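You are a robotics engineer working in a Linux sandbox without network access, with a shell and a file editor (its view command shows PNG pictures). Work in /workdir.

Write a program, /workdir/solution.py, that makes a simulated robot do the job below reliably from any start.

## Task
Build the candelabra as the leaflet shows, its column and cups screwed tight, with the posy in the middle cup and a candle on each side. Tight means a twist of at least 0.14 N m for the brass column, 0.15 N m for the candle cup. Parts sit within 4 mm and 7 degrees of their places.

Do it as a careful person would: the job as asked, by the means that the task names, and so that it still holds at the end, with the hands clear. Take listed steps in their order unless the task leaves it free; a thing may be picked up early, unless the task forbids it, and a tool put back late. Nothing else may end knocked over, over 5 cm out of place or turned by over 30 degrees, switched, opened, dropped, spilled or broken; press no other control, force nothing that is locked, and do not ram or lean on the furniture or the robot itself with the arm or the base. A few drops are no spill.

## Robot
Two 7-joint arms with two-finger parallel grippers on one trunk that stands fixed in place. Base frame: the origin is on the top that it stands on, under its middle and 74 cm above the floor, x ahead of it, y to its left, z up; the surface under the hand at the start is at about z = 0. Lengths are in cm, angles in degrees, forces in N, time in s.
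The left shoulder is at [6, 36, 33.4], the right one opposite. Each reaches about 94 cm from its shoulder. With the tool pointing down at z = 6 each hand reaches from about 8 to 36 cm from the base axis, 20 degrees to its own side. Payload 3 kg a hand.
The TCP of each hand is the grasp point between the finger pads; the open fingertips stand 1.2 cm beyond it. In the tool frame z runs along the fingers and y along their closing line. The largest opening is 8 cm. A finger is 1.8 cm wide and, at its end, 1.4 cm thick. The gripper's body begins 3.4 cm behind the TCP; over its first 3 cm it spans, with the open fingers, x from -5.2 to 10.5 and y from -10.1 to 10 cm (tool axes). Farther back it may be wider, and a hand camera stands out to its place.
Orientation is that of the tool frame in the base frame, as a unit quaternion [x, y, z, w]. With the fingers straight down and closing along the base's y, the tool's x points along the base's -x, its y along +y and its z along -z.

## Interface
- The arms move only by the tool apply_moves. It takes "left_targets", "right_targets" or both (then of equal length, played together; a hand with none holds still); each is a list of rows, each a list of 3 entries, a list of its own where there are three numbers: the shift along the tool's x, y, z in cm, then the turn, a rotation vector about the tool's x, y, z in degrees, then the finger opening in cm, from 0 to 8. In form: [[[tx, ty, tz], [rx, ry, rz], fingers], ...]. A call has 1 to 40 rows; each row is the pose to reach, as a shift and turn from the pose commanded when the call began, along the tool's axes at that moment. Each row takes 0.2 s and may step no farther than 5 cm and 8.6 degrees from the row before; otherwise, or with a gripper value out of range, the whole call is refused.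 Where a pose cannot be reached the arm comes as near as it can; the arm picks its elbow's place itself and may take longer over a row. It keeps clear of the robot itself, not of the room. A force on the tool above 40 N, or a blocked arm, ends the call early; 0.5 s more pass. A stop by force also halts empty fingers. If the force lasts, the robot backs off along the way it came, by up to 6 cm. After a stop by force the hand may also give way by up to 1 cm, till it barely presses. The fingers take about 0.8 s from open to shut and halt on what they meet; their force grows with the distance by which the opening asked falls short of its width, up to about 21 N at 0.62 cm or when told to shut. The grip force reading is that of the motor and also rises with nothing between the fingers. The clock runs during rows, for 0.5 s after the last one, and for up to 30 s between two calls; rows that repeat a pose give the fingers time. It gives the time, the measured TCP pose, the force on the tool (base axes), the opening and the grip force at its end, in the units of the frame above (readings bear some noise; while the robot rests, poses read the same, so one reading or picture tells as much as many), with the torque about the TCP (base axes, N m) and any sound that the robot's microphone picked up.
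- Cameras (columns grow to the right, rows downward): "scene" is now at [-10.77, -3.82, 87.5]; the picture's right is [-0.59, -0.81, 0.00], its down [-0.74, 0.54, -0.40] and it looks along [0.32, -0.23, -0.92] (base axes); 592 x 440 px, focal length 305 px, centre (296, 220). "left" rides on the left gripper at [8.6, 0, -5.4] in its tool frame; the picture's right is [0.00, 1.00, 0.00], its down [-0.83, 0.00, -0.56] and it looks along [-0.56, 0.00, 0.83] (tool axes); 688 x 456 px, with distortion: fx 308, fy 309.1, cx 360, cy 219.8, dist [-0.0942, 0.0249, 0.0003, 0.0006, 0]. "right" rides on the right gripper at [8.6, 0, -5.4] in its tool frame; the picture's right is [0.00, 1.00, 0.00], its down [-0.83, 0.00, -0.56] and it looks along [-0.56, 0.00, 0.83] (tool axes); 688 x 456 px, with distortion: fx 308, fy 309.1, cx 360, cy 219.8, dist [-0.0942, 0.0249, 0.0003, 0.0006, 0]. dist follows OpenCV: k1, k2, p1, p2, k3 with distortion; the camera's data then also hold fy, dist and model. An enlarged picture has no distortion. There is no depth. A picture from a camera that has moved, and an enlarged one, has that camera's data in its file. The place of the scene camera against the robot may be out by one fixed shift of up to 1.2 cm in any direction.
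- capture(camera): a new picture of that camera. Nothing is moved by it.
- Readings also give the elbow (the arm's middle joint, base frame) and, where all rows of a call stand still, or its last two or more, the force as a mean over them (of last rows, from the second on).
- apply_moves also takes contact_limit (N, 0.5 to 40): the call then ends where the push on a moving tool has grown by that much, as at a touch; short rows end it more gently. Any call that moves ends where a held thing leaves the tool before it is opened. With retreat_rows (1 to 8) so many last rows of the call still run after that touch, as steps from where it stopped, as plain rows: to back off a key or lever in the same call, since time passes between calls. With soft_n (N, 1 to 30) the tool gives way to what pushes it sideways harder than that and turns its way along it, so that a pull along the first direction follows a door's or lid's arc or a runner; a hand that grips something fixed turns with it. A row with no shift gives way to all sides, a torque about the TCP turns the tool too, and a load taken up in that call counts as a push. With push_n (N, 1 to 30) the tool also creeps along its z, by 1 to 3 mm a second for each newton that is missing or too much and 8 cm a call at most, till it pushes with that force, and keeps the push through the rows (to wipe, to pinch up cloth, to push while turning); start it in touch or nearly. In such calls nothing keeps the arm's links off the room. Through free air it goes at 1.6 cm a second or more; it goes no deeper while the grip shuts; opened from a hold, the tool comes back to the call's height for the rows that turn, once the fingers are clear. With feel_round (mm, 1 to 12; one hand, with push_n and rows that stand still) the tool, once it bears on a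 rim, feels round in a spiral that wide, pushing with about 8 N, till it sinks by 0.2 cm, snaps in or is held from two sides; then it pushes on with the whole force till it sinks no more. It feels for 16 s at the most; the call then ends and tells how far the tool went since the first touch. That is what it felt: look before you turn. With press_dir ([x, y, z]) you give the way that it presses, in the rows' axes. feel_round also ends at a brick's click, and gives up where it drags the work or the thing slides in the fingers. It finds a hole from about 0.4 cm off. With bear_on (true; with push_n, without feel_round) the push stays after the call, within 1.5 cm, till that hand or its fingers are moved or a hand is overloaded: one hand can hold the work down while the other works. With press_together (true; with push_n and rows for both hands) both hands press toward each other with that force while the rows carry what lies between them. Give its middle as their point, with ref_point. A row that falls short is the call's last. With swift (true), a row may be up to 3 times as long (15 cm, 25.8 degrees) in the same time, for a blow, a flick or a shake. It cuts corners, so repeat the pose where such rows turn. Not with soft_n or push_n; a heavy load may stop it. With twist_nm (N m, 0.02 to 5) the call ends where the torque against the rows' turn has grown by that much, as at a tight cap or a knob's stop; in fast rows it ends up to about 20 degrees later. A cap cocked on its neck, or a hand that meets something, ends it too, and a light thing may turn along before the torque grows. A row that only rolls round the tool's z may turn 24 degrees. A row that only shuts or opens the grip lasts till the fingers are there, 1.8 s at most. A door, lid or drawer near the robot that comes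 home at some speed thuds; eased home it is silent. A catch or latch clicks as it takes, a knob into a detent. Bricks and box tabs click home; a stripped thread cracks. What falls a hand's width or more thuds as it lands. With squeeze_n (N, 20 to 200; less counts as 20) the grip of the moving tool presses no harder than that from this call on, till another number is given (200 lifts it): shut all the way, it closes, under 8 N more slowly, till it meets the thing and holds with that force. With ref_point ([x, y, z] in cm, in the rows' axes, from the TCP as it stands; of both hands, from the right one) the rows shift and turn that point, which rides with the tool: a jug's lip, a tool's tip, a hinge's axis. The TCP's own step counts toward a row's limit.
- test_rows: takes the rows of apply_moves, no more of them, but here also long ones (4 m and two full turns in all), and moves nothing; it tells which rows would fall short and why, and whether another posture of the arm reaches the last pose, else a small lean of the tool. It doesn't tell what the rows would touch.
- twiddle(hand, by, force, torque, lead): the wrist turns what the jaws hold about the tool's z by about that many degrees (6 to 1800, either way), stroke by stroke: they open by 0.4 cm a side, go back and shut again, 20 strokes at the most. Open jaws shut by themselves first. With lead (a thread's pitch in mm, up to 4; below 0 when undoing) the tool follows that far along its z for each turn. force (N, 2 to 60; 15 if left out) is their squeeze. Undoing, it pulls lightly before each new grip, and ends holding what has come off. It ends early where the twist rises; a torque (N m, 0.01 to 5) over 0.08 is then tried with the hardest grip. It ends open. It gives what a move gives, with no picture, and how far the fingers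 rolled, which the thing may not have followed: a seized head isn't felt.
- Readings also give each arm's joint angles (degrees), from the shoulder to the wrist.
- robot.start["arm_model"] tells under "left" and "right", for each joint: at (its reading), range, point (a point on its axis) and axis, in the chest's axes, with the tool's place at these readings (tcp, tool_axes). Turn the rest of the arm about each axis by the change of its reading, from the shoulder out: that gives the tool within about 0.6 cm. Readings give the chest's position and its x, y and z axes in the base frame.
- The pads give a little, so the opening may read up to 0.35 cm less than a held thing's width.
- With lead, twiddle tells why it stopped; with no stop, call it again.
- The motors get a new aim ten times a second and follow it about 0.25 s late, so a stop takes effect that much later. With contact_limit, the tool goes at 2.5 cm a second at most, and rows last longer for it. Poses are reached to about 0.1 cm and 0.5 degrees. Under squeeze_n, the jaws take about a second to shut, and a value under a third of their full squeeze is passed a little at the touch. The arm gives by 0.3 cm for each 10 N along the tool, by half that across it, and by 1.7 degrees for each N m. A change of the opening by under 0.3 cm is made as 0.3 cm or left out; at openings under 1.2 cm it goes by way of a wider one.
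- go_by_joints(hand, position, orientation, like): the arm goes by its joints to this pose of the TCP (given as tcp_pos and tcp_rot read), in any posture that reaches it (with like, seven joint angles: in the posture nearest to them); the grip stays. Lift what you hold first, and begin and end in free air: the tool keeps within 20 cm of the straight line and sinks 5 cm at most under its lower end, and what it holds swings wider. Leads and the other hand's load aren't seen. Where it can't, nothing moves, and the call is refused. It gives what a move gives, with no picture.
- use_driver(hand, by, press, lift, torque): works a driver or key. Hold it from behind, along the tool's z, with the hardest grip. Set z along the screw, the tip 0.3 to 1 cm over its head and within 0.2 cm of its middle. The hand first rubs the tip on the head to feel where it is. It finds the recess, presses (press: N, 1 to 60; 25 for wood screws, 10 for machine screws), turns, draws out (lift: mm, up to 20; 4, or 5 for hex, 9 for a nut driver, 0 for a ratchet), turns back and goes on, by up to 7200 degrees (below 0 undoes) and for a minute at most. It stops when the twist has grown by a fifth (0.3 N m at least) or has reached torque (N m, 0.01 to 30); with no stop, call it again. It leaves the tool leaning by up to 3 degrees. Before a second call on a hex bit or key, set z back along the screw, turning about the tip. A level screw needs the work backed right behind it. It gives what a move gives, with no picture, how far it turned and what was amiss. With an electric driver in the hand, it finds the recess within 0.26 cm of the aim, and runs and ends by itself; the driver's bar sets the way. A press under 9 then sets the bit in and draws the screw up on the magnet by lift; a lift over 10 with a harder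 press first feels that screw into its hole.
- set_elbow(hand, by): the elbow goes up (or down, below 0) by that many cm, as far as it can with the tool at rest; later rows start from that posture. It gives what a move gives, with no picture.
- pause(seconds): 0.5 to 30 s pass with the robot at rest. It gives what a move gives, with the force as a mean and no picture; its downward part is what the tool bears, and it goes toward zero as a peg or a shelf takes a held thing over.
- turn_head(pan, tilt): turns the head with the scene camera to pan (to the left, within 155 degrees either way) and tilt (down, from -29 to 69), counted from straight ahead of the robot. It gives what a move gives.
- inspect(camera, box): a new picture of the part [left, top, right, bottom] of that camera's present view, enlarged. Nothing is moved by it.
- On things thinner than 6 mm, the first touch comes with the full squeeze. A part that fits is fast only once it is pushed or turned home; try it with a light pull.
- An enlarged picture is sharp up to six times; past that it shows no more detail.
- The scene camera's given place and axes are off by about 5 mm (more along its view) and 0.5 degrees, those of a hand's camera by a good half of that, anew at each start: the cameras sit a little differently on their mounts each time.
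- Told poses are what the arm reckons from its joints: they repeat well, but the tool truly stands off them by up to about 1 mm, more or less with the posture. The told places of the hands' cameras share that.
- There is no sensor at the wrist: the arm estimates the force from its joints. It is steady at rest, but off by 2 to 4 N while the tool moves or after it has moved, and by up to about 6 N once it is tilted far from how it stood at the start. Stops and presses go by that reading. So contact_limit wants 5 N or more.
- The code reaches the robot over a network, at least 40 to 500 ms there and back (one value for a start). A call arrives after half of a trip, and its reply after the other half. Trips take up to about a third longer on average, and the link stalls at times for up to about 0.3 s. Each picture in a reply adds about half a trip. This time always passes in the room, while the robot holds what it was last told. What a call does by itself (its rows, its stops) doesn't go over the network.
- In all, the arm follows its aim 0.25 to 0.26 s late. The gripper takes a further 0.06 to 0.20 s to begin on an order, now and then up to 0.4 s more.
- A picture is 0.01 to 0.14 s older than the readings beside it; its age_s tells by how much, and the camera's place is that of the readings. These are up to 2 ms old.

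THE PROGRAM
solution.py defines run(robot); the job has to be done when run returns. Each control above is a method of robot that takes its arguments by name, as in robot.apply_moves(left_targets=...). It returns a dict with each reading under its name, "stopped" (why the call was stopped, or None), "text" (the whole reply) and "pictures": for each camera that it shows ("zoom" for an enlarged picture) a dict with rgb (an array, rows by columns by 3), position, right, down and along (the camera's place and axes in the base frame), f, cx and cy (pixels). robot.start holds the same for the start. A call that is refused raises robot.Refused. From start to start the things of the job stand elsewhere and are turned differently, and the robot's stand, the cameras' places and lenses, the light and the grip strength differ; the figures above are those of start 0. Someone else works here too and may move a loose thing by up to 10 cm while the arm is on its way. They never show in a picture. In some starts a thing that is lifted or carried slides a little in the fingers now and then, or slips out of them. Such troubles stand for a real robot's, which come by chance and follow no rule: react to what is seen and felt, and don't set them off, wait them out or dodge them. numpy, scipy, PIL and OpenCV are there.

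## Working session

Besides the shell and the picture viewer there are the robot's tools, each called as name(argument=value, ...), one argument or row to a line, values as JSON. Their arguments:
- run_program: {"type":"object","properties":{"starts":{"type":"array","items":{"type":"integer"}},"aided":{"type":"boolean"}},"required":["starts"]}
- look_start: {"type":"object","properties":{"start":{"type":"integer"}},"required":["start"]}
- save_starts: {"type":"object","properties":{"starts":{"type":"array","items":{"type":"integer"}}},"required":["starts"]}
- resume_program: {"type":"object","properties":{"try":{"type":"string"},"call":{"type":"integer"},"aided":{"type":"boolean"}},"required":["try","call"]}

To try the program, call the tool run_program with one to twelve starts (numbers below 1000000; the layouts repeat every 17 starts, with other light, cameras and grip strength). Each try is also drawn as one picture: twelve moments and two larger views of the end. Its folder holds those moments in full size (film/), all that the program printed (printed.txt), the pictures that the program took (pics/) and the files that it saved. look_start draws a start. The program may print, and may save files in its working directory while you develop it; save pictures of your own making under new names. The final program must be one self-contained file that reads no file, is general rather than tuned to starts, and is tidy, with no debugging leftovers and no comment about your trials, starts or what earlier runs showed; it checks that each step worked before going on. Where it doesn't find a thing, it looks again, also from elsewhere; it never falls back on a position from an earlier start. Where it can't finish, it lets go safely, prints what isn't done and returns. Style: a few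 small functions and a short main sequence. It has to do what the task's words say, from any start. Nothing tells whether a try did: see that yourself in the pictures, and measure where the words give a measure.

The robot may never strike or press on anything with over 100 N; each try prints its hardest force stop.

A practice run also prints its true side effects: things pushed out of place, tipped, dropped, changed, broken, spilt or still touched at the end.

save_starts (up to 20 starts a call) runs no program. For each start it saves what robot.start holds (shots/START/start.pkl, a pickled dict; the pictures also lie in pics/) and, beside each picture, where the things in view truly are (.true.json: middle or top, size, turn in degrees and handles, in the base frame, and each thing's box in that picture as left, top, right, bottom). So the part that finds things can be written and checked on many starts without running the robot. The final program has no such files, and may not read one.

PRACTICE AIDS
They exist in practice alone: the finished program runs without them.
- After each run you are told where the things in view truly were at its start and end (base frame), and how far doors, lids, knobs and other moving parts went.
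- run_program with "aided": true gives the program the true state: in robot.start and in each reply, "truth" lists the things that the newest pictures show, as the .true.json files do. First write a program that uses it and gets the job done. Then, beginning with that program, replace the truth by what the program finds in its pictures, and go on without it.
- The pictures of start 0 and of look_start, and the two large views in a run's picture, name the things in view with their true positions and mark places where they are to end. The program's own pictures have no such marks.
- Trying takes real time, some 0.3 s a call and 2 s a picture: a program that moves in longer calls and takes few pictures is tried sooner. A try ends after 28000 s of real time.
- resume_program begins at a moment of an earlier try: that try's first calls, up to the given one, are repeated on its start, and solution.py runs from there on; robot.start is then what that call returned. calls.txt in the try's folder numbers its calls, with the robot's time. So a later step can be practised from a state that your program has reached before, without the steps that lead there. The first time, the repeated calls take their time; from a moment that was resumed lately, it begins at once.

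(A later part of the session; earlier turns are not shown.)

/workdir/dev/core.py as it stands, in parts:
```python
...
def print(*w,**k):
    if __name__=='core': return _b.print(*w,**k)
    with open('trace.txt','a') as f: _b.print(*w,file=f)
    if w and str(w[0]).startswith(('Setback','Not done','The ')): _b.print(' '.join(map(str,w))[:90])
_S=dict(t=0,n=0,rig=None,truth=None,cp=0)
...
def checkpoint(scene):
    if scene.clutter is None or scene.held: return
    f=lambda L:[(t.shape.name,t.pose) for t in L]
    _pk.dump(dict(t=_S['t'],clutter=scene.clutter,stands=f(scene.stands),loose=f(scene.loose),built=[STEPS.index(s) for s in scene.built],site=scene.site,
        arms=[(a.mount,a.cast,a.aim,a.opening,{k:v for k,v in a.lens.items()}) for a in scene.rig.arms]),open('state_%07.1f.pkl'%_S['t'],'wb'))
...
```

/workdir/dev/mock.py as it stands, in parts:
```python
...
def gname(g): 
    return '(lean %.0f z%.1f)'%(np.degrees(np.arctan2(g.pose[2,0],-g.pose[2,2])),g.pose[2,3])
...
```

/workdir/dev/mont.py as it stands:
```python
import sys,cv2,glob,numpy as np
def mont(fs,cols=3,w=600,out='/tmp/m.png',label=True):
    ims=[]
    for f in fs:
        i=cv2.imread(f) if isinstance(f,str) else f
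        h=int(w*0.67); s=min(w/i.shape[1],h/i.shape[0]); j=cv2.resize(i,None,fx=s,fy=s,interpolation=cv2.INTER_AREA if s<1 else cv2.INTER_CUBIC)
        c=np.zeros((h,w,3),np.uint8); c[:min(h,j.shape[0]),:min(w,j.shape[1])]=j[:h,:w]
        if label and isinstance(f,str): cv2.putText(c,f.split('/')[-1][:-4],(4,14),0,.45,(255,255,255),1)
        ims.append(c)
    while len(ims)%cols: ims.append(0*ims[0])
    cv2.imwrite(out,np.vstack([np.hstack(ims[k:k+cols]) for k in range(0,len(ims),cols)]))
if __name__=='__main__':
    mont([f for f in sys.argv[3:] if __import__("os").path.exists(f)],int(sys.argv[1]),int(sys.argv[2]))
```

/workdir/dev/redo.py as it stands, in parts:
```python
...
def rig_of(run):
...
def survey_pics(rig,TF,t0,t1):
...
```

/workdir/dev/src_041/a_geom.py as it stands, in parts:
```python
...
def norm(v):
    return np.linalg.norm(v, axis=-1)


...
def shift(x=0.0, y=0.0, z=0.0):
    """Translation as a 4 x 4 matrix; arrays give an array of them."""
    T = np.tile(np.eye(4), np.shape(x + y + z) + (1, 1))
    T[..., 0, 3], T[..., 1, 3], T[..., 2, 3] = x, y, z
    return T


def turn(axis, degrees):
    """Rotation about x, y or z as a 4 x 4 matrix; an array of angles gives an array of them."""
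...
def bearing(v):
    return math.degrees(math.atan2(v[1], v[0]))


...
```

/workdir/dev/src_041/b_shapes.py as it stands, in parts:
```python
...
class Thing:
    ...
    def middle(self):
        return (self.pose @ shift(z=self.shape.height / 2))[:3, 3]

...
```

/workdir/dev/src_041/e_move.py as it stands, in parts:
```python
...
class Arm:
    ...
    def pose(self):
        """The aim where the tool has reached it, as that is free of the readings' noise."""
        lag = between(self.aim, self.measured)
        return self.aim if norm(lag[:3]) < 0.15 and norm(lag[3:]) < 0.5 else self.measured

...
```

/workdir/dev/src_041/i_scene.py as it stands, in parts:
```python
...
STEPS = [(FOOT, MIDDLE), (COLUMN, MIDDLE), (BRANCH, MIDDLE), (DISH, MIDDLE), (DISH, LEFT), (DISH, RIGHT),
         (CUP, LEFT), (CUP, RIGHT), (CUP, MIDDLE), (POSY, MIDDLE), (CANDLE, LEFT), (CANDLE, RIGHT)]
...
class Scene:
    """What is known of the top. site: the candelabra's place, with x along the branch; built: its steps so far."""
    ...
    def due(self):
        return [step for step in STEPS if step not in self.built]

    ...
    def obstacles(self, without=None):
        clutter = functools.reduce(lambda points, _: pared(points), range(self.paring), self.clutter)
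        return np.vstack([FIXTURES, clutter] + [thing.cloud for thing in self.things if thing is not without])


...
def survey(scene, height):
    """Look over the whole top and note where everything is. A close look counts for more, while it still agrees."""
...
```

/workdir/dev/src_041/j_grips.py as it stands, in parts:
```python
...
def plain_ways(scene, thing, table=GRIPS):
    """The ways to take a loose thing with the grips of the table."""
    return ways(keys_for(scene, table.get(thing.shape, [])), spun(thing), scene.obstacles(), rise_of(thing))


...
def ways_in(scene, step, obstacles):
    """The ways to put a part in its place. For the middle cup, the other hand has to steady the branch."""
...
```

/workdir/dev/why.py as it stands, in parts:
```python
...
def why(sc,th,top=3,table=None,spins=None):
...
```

```bash
cd /workdir && cat > /tmp/r2.py <<'E'
from redo import *
core.trace=lambda *w:print(*w) if w[0] in('survey','slant','there') else None
rig,TF=rig_of('041_start118')
P=survey_pics(rig,TF,1550,1610)
core.overview=lambda rig,h:P
sc=Scene(rig,None,[],[],STEPS[:11],shift(14.2,2)@turn('z',-160+180))
survey(sc,50); print(sc.built,bearing(sc.site[:,0]))
core._S['t']=0; os.chdir('/tmp'); checkpoint(sc); os.rename('/tmp/state_00000.0.pkl','/workdir/runs/041_start118/state_01605.0.pkl')
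from why import why
th=sc.loose[0]; print(th.middle,th.pose[:3,2]); why(sc,th,2)
print('here',[(a.name[0]+gname(g)[5:]) for a,g in plain_ways(sc,th)])
print('there',[(a.name[0]+gname(g)[5:]) for a,g in ways_in(sc,sc.due[0],sc.obstacles(th))])
c=sc.clutter; d=norm(c[:,:2]-th.middle[:2]); print(d.min(), len(c[d<12]), c[d<12][:,2].max() if (d<12).any() else 0)
E
sed -i '1a import os' /tmp/r2.py; (timeout 200 ./py /tmp/r2.py > /tmp/o2.txt 2>&1 &); P=runs/041_start111/pics; python3 dev/mont.py 3 430 $P/492_zoom.png $P/540_zoom.png $P/589_zoom.png $P/640_zoom.png $P/687_zoom.png $P/783_zoom.png
```

```text
(no output)
```

View /tmp/m.png

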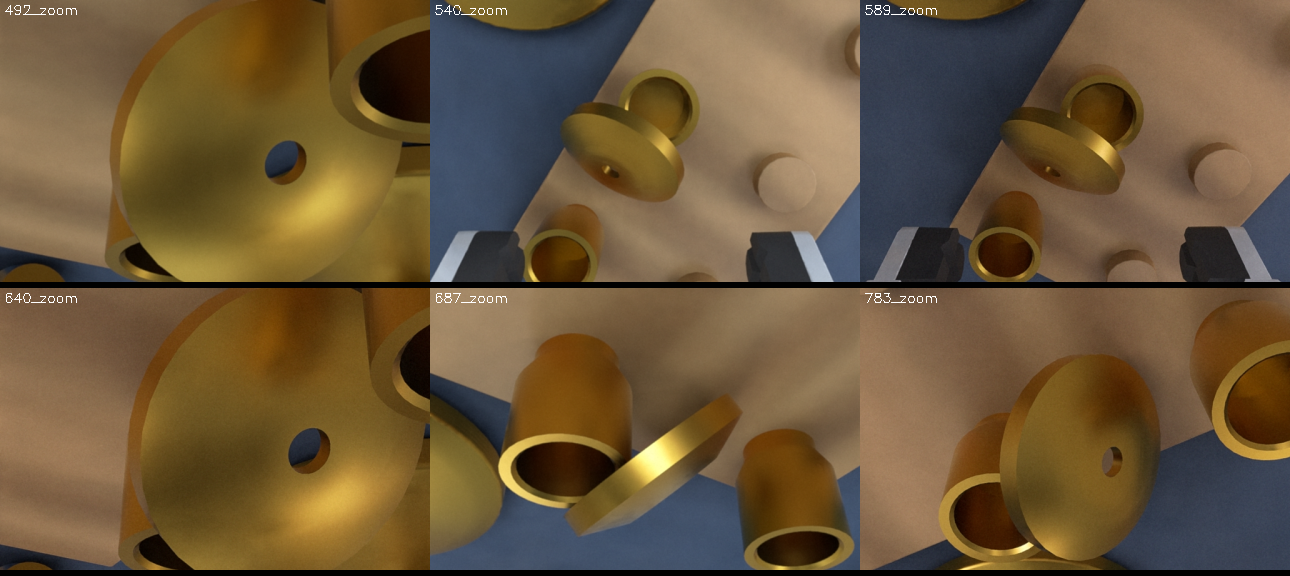

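```bash
cd /workdir; cat /tmp/o2.txt; echo ----; cat /tmp/r2.py; ls runs | tail -15; nproc; pgrep -af python | head
```

```text
there posy 0.0 0.42 0.9633126995487353
there candle -8.8 0.9320754716981132 0.8322270950364159
survey 0.0 [('candle', 25.3, -51.6, 1.0, 90)]
[(foot, 0.0), (column, 0.0), (branch, 0.0), (dish, 0.0), (dish, -8.8), (dish, 8.8), (cup, -8.8), (cup, 8.8), (cup, 0.0), (posy, 0.0), (candle, -8.8)] 20.0
[ 25.3  -51.59   1.03] [ 0.94 -0.33  0.  ]
   left hand -6.72 link -9.00 (lean -20 z9.5) 5 0 17 -0.81 table [-0.92  0.23 -0.33]
   left hand -6.12 link -9.00 (lean -20 z9.5) 6 0 37 -2.57 table [-0.89  0.31 -0.34]
   right hand -4.44 link 1.64 (lean 75 z7.6) 17 0 23 -1.93 clutter[ 29.  -49.    6.5] [-0.33 -0.15 -0.93]
   right hand -4.44 link 1.82 (lean -75 z7.6) 5 0 25 -1.93 clutter[ 29.  -49.    6.5] [-0.33 -0.15 -0.93]
here []
there ['l 110 z7.4)', 'l -90 z7.5)', 'l 90 z7.5)', 'l -75 z7.6)', 'l 0 z9.5)', 'l -20 z9.5)', 'l 75 z7.6)', 'l -42 z8.4)', 'l -60 z7.7)', 'l 60 z7.7)', 'l 20 z9.5)', 'l 42 z8.4)', 'r 110 z7.4)', 'r 90 z7.5)', 'r -90 z7.5)', 'r 75 z7.6)', 'r -75 z7.6)', 'r -60 z7.7)', 'r 60 z7.7)', 'r -20 z9.5)', 'r -42 z8.4)', 'r 20 z9.5)', 'r 42 z8.4)', 'r 0 z9.5)']
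0.8163856325252027 1234 27.5
----
from redo import *
import os
core.trace=lambda *w:print(*w) if w[0] in('survey','slant','there') else None
rig,TF=rig_of('041_start118')
P=survey_pics(rig,TF,1550,1610)
core.overview=lambda rig,h:P
sc=Scene(rig,None,[],[],STEPS[:11],shift(14.2,2)@turn('z',-160+180))
survey(sc,50); print(sc.built,bearing(sc.site[:,0]))
core._S['t']=0; os.chdir('/tmp'); checkpoint(sc); os.rename('/tmp/state_00000.0.pkl','/workdir/runs/041_start118/state_01605.0.pkl')
from why import why
th=sc.loose[0]; print(th.middle,th.pose[:3,2]); why(sc,th,2)
print('here',[(a.name[0]+gname(g)[5:]) for a,g in plain_ways(sc,th)])
print('there',[(a.name[0]+gname(g)[5:]) for a,g in ways_in(sc,sc.due[0],sc.obstacles(th))])
c=sc.clutter; d=norm(c[:,:2]-th.middle[:2]); print(d.min(), len(c[d<12]), c[d<12][:,2].max() if (d<12).any() else 0)
040_start75
040_start76
040_start77
040_start81
040_start84
041_start111
041_start112
041_start113
041_start114
041_start115
041_start116
041_start117
041_start118
041_start119
041_start120
2
```

```bash
cd /workdir; cat src/j_grips.py
```

```text
# ---------------------------------------------------------------- choosing grips, ways and the site

@dataclass(eq=False)
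class Grip:
    pads: np.ndarray  # the tool's pose in the part's frame, were it not drawn back
    back: float
    width: float
    cost: float = 0.0
    fits: bool = False  # whether the part can be put in its place with it

    @property
    def pose(self):
        return self.pads @ shift(z=-self.back)


def grips(z, width, leans, back=0.0, cost=0.0, fits=False, spin=0, blind=0.0):
    """Grips across the part's axis at the height z, with the fingers leaning either way from that axis.

    blind: the cost of having the camera above the part, from where its lower end is hidden.
    """
    return [Grip(shift(z=z) @ tool_down(spin, lean), back, width, cost + back + abs(lean) / 90 + blind * (lean > 0), fits)
            for lean in sorted({*leans, *np.negative(leans)})]


GRIPS = {
    FOOT: grips(3.25, 3.0, [0], fits=True) + grips(3.34, 3.0, [10], fits=True) + grips(3.5, 3.0, [22], 0, 1.5, True),
    COLUMN: grips(6.0, 2.6, [0], fits=True) + grips(5.9, 2.6, [20, 60, 75, 90, 110], 0.2)
    + grips(5.9, 2.6, [42, 52], 0.5) + grips(4.7, 2.6, [55, 120], 0.4, 1.0) + grips(2.8, 2.6, [65, 90, 120], 0.4, 1.0)
    + grips(0.7, 3.0, [132], 0.5, 5.0),
    BRANCH: grips(4.3, 1.8, [0, 15], fits=True) + grips(5.95, 2.4, [0, 20, 50, 57, 65, 80, 95], 0.5, 0.5, True, 90)
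    + grips(2.5, 2.5, [60, 75, 90, 105, 120], 0.2, 1.0, spin=90),
    DISH: grips(1.0, 5.2, [0, 15], fits=True) + grips(0.9, 5.2, [0, 25, 35, 45], 0.55, 0.3, True)
    + grips(-0.45, 5.2, [150]),
    CUP: grips(2.5, 2.9, [0], fits=True) + grips(2.3, 2.9, [15, 70, 90, 110], 0.2)
    + grips(2.3, 2.9, [30, 42, 52], 0.55) + grips(1.5, 2.9, [130, 145], 0.5),
    CANDLE: grips(9.5, 2.1, [0, 20], 0, 0.4, True, blind=4) + grips(8.4, 2.1, [42], fits=True, blind=4)
    + grips(7.5, 2.1, [60, 75, 90, 110], 0.4, 0.3, True, blind=1),
    POSY: grips(3.9, 2.1, [62, 75, 85, 95], 0.4, fits=True, blind=4) + grips(3.5, 2.1, [52, 115], 0.55, 1.0, blind=3),
}
ENDWISE = {shape: [Grip(shift(z=shape.height / 2) @ turn('x', 90), 0.3, shape.height, 2.0)] for shape in (COLUMN, CUP)}
STEADYING = grips(2.4, 2.9, [45, 60, 75, 90], 0.3)  # round an outer cup
ROLLS = {COLUMN: 45, DISH: 30, CUP: 45}  # how far a part is turned either way over its place
ENTRIES = {FOOT: 0.0, COLUMN: 0.8, BRANCH: PEG, DISH: 0.95, CUP: 0.7, CANDLE: 2.4, POSY: 2.4}  # how deep they go on
ALONG = turn('z', np.r_[-30:31:15, 150:211:15])  # headings in which the fingers close across the branch
HOVER, RISE, SPARE = 6.0, 3.1, 1.2
BY_TOUCH = 0.55  # the last of the way down to the bare top
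TIPPED = {DISH: 3.2, CUP: 1.3}  # one that lay upside down is let go on its side, so far above the top


def keys_for(scene, grips):
    return list(itertools.product(scene.rig.arms, grips))


def spun(thing):
    """The poses in which the thing looks as it does now."""
    return thing.pose @ turn('z', HEADINGS if thing.shape.round else [0, 180])


def round_grips(tools, rise):
    """The poses that go with each grip: itself, half drawn back, drawn back and raised."""
    return [tools, tools @ shift(z=-HOVER / 2), tools @ shift(z=-HOVER), shift(z=rise) @ tools]


def ways(keys, poses, obstacles, rise, roll=0, other=None):
    """How a part can be taken from one of the poses or left there: {(arm, grip): Plan} for the keys that work.

    roll: how far the part has to turn either way. other: the other arm's posture, if it is not at rest.
    """
    found = {}
    for arm, width in dict.fromkeys((arm, grip.width) for arm, grip in keys):
        some = [grip for user, grip in keys if user is arm and grip.width == width]
        parts, held = np.tile(poses, (len(some), 1, 1)), np.repeat([grip.pose for grip in some], len(poses), 0)
        path = round_grips(parts @ held, rise)
        path += [parts @ turn('z', share * roll) @ held for share in (0.5, 1, 0.5, 0, -0.5, -1) if roll]
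        posture = rest_posture(arm.other, poses[0, :3, 3]) if other is None else other
        costs = 4 * abs(path[0][:, 2, 1]) + 1.5 * (abs(parts[:, 2, 2] - 0.97) < 0.02)
        plans = Space(arm, obstacles, width + SPARE, other=posture).plans(
            np.stack(path, 1), costs, np.arange(len(parts)) // len(poses))
        found.update({(arm, some[group]): plan for group, plan in plans.items()})
    return found


def rise_of(thing):
    """How far a loose thing has to be lifted to come free of its stand."""
    return 2.8 if thing.shape in (BRANCH, CANDLE) and thing.tilt < 30 and thing.pose[2, 3] > 0.4 else 0.7


def plain_ways(scene, thing, table=GRIPS):
    """The ways to take a loose thing with the grips of the table."""
    return ways(keys_for(scene, table.get(thing.shape, [])), spun(thing), scene.obstacles(), rise_of(thing))


def fingertip_ways(scene, thing, arm, skew):
    """Fingertip grips, varied at random toward the most room. They meet the thing askew by up to so many degrees."""
    some, back = GRIPS[thing.shape], 0.65
    space = Space(arm, scene.obstacles(), max(grip.width for grip in some) + 0.7 + skew / 13, margin=-0.06,
                  other=rest_posture(arm.other, thing.middle))
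    which, u = np.repeat(np.arange(len(some)), 100), RANDOM.uniform(-1, 1, (100 * len(some), 4))
    for spread in (0.4, 0.25, 0.15, 0.08, 0.04):
        spin = 200 * u[:, 0] if thing.shape.round else 180 * (u[:, 0] > 0)
        pads = np.array([grip.pads for grip in some])[which] @ turn('y', 12 * u[:, 1]) @ shift(0.25 * u[:, 2])
        tools = thing.pose @ turn('z', spin) @ pads
        tools[:, :3, :3] = (turn('z', skew * u[:, 3]) @ tools)[:, :3, :3]
        options = np.stack(round_grips(tools @ shift(z=-back), rise_of(thing)), 1)
        ease = space.hand_ease(options[:, 0])
        ease[ease > 0] = space.hand_ease(options[ease > 0]).min(1)
        best = least(-ease, which, 5)
        groups, which, u = which[best], np.repeat(which[best], 8), np.repeat(u[best], 8, 0)
        u = (u + RANDOM.normal(0, spread, u.shape) * [0.15, 1, 1, 1] * (np.arange(len(u)) % 8 > 0)[:, None]).clip(-1, 1)
    return {(arm, Grip(pads[best[plan.option]], back, some[group].width, some[group].cost)): plan
            for group, plan in space.plans(options[best], 0.0, groups).items()}


def tight_ways(scene, thing):
    """The ways to take a loose thing that has little room round it: by its ends, or with the fingertips."""
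    found = plain_ways(scene, thing, ENDWISE)
    for skew in (0, 15, 30) if 45 < thing.tilt < 135 else (0,) * (thing.shape is not FOOT):
        found = found or {key: plan for arm in scene.rig.arms
                          for key, plan in fingertip_ways(scene, thing, arm, skew).items()}
    return found


def ways_in(scene, step, obstacles):
    """The ways to put a part in its place. For the middle cup, the other hand has to steady the branch."""
    shape, place = step[0], scene.place(step)
    keys = keys_for(scene, [grip for grip in GRIPS[shape] if grip.fits])
    poses, rise = spun(place), RISE + ENTRIES[shape]
    if step != (CUP, MIDDLE):
        best = ways(keys, place.pose @ ALONG, obstacles, rise, ROLLS[CUP]) if shape is CUP else {}
        for plan in best.values():
            plan.cost -= 3
        return {**ways(keys, poses, obstacles, rise, ROLLS.get(shape, 0)), **best}
    found, spins = {}, turn('z', np.r_[-45:46:15, 135:226:15])
    for cup in (scene.place((CUP, LEFT)), scene.place((CUP, RIGHT))):
        for (helper, _), hold in ways(keys_for(scene, STEADYING), cup.pose @ spins, obstacles, 0.5).items():
            mine = [key for key in keys if key[0] is helper.other]
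            for key, plan in ways(mine, poses, obstacles, rise, ROLLS[CUP], other=hold.joints[0]).items():
                plan.cost, plan.steadying = plan.cost + hold.cost, (cup, hold)
                found[key] = min(plan, found.get(key, plan), key=lambda p: p.cost)
    return found


def open_spots(obstacles, count):
    """Spots on the bare top with the most room round them."""
    spots = lattice(np.arange(10, 44, 1.5), np.arange(-66, 66, 1.5))
    low = cKDTree(obstacles[:, :2]).query(spots)[0]
    tall = cKDTree(obstacles[obstacles[:, 2] > 5, :2]).query(spots)[0]
    score = np.minimum(low, 8) + 0.5 * np.minimum(tall, norm(abs(spots) - [6, 36]) - 10).clip(None, 14)
    score -= 0.03 * norm(spots - [26, 0])
    for _ in range(count):
        spot = spots[np.argmax(score)]
        score[norm(spots - spot) < 8] = -np.inf
        yield spot


def stations(thing, obstacles, upright):
    """Places where the thing can be put down for a new grip, each as the poses that lead to the same rest."""
    shape, tree = thing.shape, cKDTree(obstacles[:, :2])
    lying = shape.rested(shape.lying or 0, TIPPED.get(shape, 0) * (thing.tilt > 135))
    for spot in open_spots(obstacles, 6):
        if upright:
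            slants = [turn('y', slant) for slant in ((0, 12, -12) if shape is CUP else (0,))]
            options = [np.vstack([shift(*spot) @ turn('z', HEADINGS) @ slant @ shape.rested(0) for slant in slants])]
        else:
            options = [spun(Thing(shape, shift(*spot) @ turn('z', way) @ lying)) for way in range(0, 360, 45)]
        for poses in options:
            if tree.query(carry(poses[0], shape.cloud[::3])[:, :2])[0].min() > 1.0:
                yield shift(z=BY_TOUCH) @ poses


@dataclass(eq=False)
class Move:
    cost: float
    thing: Thing
    arm: Arm
    grip: Grip  # none if the thing is only pushed
    take: Plan
    leave: Plan
    step: tuple = None  # none if the thing is only put down for a new grip

    @property
    def outcome(self):
        """The thing as a push or a putting down leaves it. A dish on its edge topples onto its underside."""
        shape = self.thing.shape
        if not self.grip:
            way = (self.take.poses[0] - self.take.poses[1])[:3, 3]
            return Thing(shape, shift(*way - 0.9 * unit(way)) @ self.thing.pose)
        thing = Thing(shape, self.leave.poses[0] @ inv(self.grip.pose))
        if thing.tilt < 20 or shape is DISH:
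            return Thing(shape, shift(*(thing.middle - 3.6 * thing.pose[:3, 2] * (shape is DISH))[:2]))
        return Thing(shape, shift(z=-thing.cloud[:, 2].min()) @ thing.pose)


def moves(thing, here, there, step=None):
    """The moves between two places, given the ways at each."""
    return [Move(plan.cost + there[key].cost + key[1].cost, thing, *key, plan, there[key], step)
            for key, plan in here.items() if key in there]


def cheapest(options):
    return min(options, key=lambda option: option.cost)


def regrip(scene, thing, here, there):
    """A move to a station from which the thing can go to its place, or else to one with more ways than it has."""
    shape, obstacles, found, roomy = thing.shape, scene.obstacles(thing), [], []
    for upright in [True] * (shape in (COLUMN, CUP, DISH)) + [False] * (shape is not FOOT):
        for poses in stations(thing, obstacles, upright):
            first = moves(thing, here, ways(list(here), poses, obstacles, 2.0))
            onward = ways(keys_for(scene, GRIPS[shape]), spun(cheapest(first).outcome), obstacles, 1.0) if first else {}
            if moves(thing, onward, there):
                found.append(cheapest(first))
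                found[-1].cost += cheapest(moves(thing, onward, there)).cost
            elif first and not upright:
                roomy.append(cheapest(first))
                roomy[-1].cost -= 0.3 * len(onward)
            if len(found) > 2 or len(roomy) > 12:
                break
        if found:
            return found
    return roomy


def shoves(scene, thing):
    """Moves that push a thing with the shut fingertips to where it can be gripped. Lying things go lengthwise."""
    others, low = scene.obstacles(thing), thing.cloud[:, 2].min()
    fars, veer = [((2.5, 4.0), 0), ((3.5, 6.0), 20), ((3.5, 6.0), -20)][scene.paring]
    headings = veer + (bearing(thing.pose[:3, 2]) + np.array([0, 180]) if 45 < thing.tilt < 135 else HEADINGS[::3])
    aside, up, heading, lean = lattice([-0.7, 0, 0.7], [0, 0.7], HEADINGS, [-35, -18, 0, 18, 35, 54]).T
    tree, found = cKDTree(others[others[:, 2] > low + 0.2]), []
    for far, line in itertools.product(fars, turn('z', headings)):
        way = line[:3, 0]
        moved, rear = Thing(thing.shape, shift(*far * way) @ thing.pose), ((thing.cloud - thing.middle) @ way).min()
        touch = shift(*thing.middle[:2], low + 1.4) @ line @ shift(rear, aside, up)
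        tips = touch @ tool_down(heading, lean) @ shift(z=-0.9)
        options = np.stack([shift(*(far - 1.1) * way) @ tips, *round_grips(shift(*-2.0 * way) @ tips, 0)[:3]], 1)
        for arm in scene.rig.arms if tree.query(moved.cloud)[0].min() > 0.3 else ():
            posture = rest_posture(arm.other, thing.middle)
            meets = Space(arm, thing.cloud, 0.0, other=posture).hand_ease(options[:, 1:]).min(1) < 1
            plans = Space(arm, others, 0.0, other=posture).plans(options, 2 * (abs(aside) + up) + 99 * meets)
            after = replace(scene, loose=[moved if other is thing else other for other in scene.loose])
            if plans and not meets[plans[0].option]:
                easy = bool(plain_ways(after, moved))
                if easy or tight_ways(after, moved):
                    found.append(Move(plans[0].cost - far - 6 * easy, thing, arm, None, plans[0], None))
    return found


def reachable(scene, move, patience):
    """Whether there are routes from the arm's rest to the thing, back with it, and on to where it is left."""
    arm, thing, take, leave = move.arm, move.thing, move.take, move.leave
    home, other = rest_posture(arm), rest_posture(arm.other, thing.middle)
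    legs = [(Space(arm, scene.obstacles(), take.opening, 0.1, other), home, take.joints[2])]
    if move.grip:
        loaded = functools.partial(Space, arm, scene.obstacles(thing), move.grip.width, 0.1,
                                   load=Thing(thing.shape, inv(move.grip.pose)))
        later = leave.steadying[1].joints[0] if leave.steadying else rest_posture(arm.other, leave.poses[3, :3, 3])
        legs += [(loaded(other), take.joints[3], home), (loaded(later), home, leave.joints[3])]
    return all(space.route(start, goal, patience) for space, start, goal in legs[2 * bool(scene.held):])


def asides(scene, thing, here):
    """Moves that put the thing anywhere on the bare top, given the ways to take it."""
    obstacles = scene.obstacles()
    places = (poses for upright in (True, False) for poses in stations(thing, obstacles, upright))
    options = (moves(thing, here, ways(list(here), poses, obstacles, 2.0)) for poses in places if here)
    return next(filter(None, options), [])


def lay_aside(scene):
    """A move that empties the hand."""
    held = scene.held
    for move in asides(scene, held.thing, {(held.arm, held.grip): held.take}):
        return move
    raise Failed(f'no room for the {held.thing.shape.name}')


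def clearings(scene, thing):
    """Lists of moves that take a neighbour away, so that the thing can be gripped."""
    for other in sorted(scene.loose, key=lambda other: norm(other.middle - thing.middle))[1:4]:
        freed = replace(scene, loose=[each for each in scene.loose if each is not other])
        if norm(other.middle - thing.middle) < 15 and (plain_ways(freed, thing) or tight_ways(freed, thing)):
            yield asides(scene, other, plain_ways(scene, other))


def forfeit(scene, arm, plan):
    """The added cost of a way that is like those that have failed."""
    return sum((miss.arm is arm) * (1.5 + 3 * (norm(between(miss.take.poses[0], plan.poses[0])[3:]) < 20))
               for miss in scene.misses)


def carries(scene, step, heres, there):
    """Lists of moves toward the step, given the ways to take each thing: straight to the place, or else by a new grip."""
    for (arm, _), plan in itertools.chain(*(here.items() for here in heres.values())):
        plan.cost += forfeit(scene, arm, plan)
    yield [move for thing, here in heres.items() for move in moves(thing, here, there, step)]
    for thing, here in heres.items():
        for arm in sorted({arm for arm, _ in here}, key=lambda arm: min(here[key].cost for key in here if key[0] is arm)):
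            yield regrip(scene, thing, {key: plan for key, plan in here.items() if key[0] is arm}, there)


def choices(scene, step):
    """Lists of moves toward the step, the plainest first. A thing that can't be gripped is pushed, or else freed."""
    held = scene.held
    things = [thing for thing in ([held.thing] if held else scene.loose) if thing.shape is step[0]]
    there = things and ways_in(scene, step, scene.obstacles(things[0] if len(things) == 1 else None))
    if not there:
        return
    failed = [(miss.arm, miss.grip) for miss in scene.misses]
    there = {key: plan for key, plan in there.items() if failed.count(key) < 2} or there
    if held:
        yield from carries(scene, step, {held.thing: {(held.arm, held.grip): held.take}}, there)
        return
    yield from carries(scene, step, {thing: plain_ways(scene, thing) for thing in things}, there)
    tight = carries(scene, step, {thing: tight_ways(scene, thing) for thing in things}, there)
    pushes = (shoves(scene, thing) for thing in things)
    yield from itertools.chain(pushes, tight) if len(scene.misses) > 1 else itertools.chain(tight, pushes)
    for thing in things:
        yield from clearings(scene, thing)


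def next_steps(scene):
    """The steps that may come next, the best first. The candles go before the posy where they stand in its way."""
    if scene.due[0][0] is not POSY:
        return scene.due[:1]
    alone = replace(scene, loose=[thing for thing in scene.loose if thing.shape is POSY])
    hindered = any(plain_ways(alone, posy) and not plain_ways(scene, posy) for posy in alone.loose)
    return scene.due[:2][::-1 if hindered else 1]


def next_move(scene, patience=500):
    """The best move toward the next step."""
    for scene.paring in range(3):
        for options in (options for step in next_steps(scene) for options in choices(scene, step)):
            for move in sorted(options, key=lambda move: move.cost)[:4]:
                if reachable(scene, move, patience):
                    return move
    if scene.held:
        return lay_aside(scene)
    shape = scene.due[0][0]
    seen = any(thing.shape is shape for thing in scene.loose)
    raise Failed(f'no way to bring a {shape.name} to its place' if seen else f'no {shape.name} is seen')


def promising_sites(scene, foot):
    """Places and headings for the candelabra, the roomiest first; the foot is best left where it stands."""
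    obstacles = scene.obstacles(foot)
    spots = lattice(np.arange(10, 44, 1.5), np.arange(-48, 48, 1.5))
    spots = spots[norm(spots) > 14]
    bare = (cKDTree(obstacles[obstacles[:, 2] < 5, :2]).query(spots)[0] > 6.2) & (norm(spots - foot.middle[:2]) > 3)
    spots = np.vstack([foot.middle[:2], spots[bare]])
    sites = np.array([shift(*spot) @ turn('z', HEADINGS[:12]) for spot in spots]).reshape(-1, 4, 4)
    studs = carry(sites, np.array([(x, 0, 0) for x in (MIDDLE, LEFT, RIGHT)]))[..., :2]
    tall = np.minimum(cKDTree(np.vstack([obstacles[obstacles[:, 2] > 16, :2], [(-1.5, 0)]])).query(studs)[0],
                      norm(abs(studs) - [6, 36]) - 16)
    score = tall.min(1).clip(None, 13) + 0.15 * tall.clip(None, 22).sum(1) + 3 * (np.arange(len(sites)) < 12)
    for thing in scene.loose:
        if thing.shape not in (FOOT, COLUMN, BRANCH):
            score += 0.3 * norm(studs - thing.middle[:2]).min(1).clip(None, 15)
    for _ in range(80):
        best = np.argmax(score)
        yield sites[best]
        apart = np.minimum(norm(studs - studs[best]).max(1), norm(studs - studs[best, [0, 2, 1]]).max(1))
        score -= 1.5 * (apart < 7) + 100 * (apart < 3.5)


def has_room(scene):
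    """Whether the branch and its dishes keep clear of all that stands as high as they do."""
    others = replace(scene, built=[]).obstacles()
    line = carry(scene.site, np.linspace((LEFT, 0, 0), (RIGHT, 0, 0), 9))
    return cKDTree(others[others[:, 2] > 8, :2]).query(line[:, :2])[0].min() > 4


def screwing_cost(scene, site):
    """How awkward it is to screw the cups on at the site; infinite if it can't be done."""
    cost = 0.0 if has_room(replace(scene, site=site)) else np.inf
    for step in [(CUP, MIDDLE), (CUP, RIGHT), (CUP, LEFT)]:
        trial = replace(scene, site=site, loose=[], built=STEPS[:STEPS.index(step)])
        plans = ways_in(trial, step, trial.obstacles()).values() if cost < np.inf else []
        cost += min((plan.cost for plan in plans), default=np.inf)
    return cost


def rehearse(scene, goal):
    """How many steps, up to the goal, can be planned from the scene on, with moves that are easy to find."""
    scene, detours = replace(scene), 0
    if scene.held:
        spot = next(open_spots(scene.obstacles(), 1))
        scene.loose, scene.held = [*scene.loose, Thing(scene.held.thing.shape, shift(*spot))], None
    while len(scene.built) < goal and detours < 4:
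        try:
            move = next_move(scene, patience=150)
        except Failed as why:
            trace('   rehearsal:', why)
            break
        scene.loose = [thing for thing in scene.loose if thing is not move.thing] + [move.outcome] * (not move.step)
        scene.built, detours = ([*scene.built, move.step], 0) if move.step else (scene.built, detours + 1)
    return len(scene.built)


def choose_site(scene, shaky=False):
    """Settle where the candelabra is built: at the handiest site where all steps can be planned.

    A foot that is shaky, or that does not stand flat on the top, is not left where it is.
    """
    foot = next((thing for thing in scene.loose if thing.shape is FOOT), None)
    if foot is None:
        raise Failed('no foot is seen')
    rated, tried, shaky = [], [], shaky or foot.tilt > 4 or foot.pose[2, 3] > 0.4
    for rank, site in enumerate(promising_sites(scene, foot)):
        stays = norm(site[:2, 3] - foot.middle[:2]) < 0.1
        if not (stays and shaky):
            rated.append((screwing_cost(scene, site) - 2 * stays + 0.1 * rank, stays, site))
        if sum(cost < np.inf for cost, *_ in rated) == 7:
            break
    for cost, stays, site in sorted(rated, key=lambda entry: entry[0])[:3]:
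        loose = [thing for thing in scene.loose if not (stays and thing is foot)]
        trial = replace(scene, site=site, loose=loose, built=STEPS[:int(stays)])
        tried.append((rehearse(trial, len(STEPS)), -len(tried), trial))
        trace('site', site[:2, 3].round(1), round(bearing(site[:, 0])), 'stays' * int(stays), cost, len(rated), tried[-1][0])
        if tried[-1][0] == len(STEPS):
            break
    best = max(tried)[2]
    scene.site, scene.loose, scene.built = best.site, best.loose, best.built


def turned(scene, degrees):
    return replace(scene, site=scene.site @ turn('z', degrees))


def lead(scene, degrees):
    """The best way to lead the branch round by an outer cup: (arm, cup, plan), or None."""
    fixed, found = replace(scene, built=STEPS[:2]).obstacles(), []
    for arm, cup in itertools.product(scene.rig.arms, [scene.place(step) for step in scene.built if step in STEPS[6:8]]):
        tools = np.vstack([cup.pose @ ALONG @ grip.pose for grip in [GRIPS[CUP][0], *STEADYING]])
        arc = [about(scene.site, share * degrees) @ tools for share in (0, 0.33, 0.67, 1)]
        options = np.stack([*round_grips(tools, 0.5), *arc, arc[-1] @ shift(z=-HOVER)], 1)
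        space = functools.partial(Space, arm, opening=STEADYING[0].width + SPARE, other=rest_posture(arm.other, cup.middle))
        free = space(scene.obstacles()).hand_ease(options[:, :3]).min(1) >= 1
        found += [(arm, cup, plan) for plan in space(fixed).plans(options[free]).values()]
    return min(found, key=lambda way: way[2].cost, default=None)


def better_turn(scene):
    """By how many degrees the branch has to be turned, if at all, so that the next and the later steps can be planned."""
    def possible(degrees):
        shares = (0.25, 0.5, 0.75, 1) if goal > 3 else (1,)
        return all(has_room(turned(scene, share * degrees)) for share in shares) and (goal == 3 or lead(scene, degrees))

    def cost(degrees):
        trial = turned(scene, degrees)
        choice = len(ways_in(trial, scene.due[0], trial.obstacles()))
        return screwing_cost(scene, trial.site) - 0.3 * choice + abs(degrees) / 60

    goal = len(scene.built) + 1
    if rehearse(scene, goal) == goal:
        return 0
    reached = {0: goal - 1}
    for degrees in sorted((degrees for degrees in range(-75, 91, 15) if degrees and possible(degrees)), key=cost)[:7]:
        reached[degrees] = rehearse(turned(scene, degrees), len(STEPS))
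        if reached[degrees] == len(STEPS) or sum(steps >= goal for steps in reached.values()) == 3:
            break
    return max(reached, key=reached.get)
```

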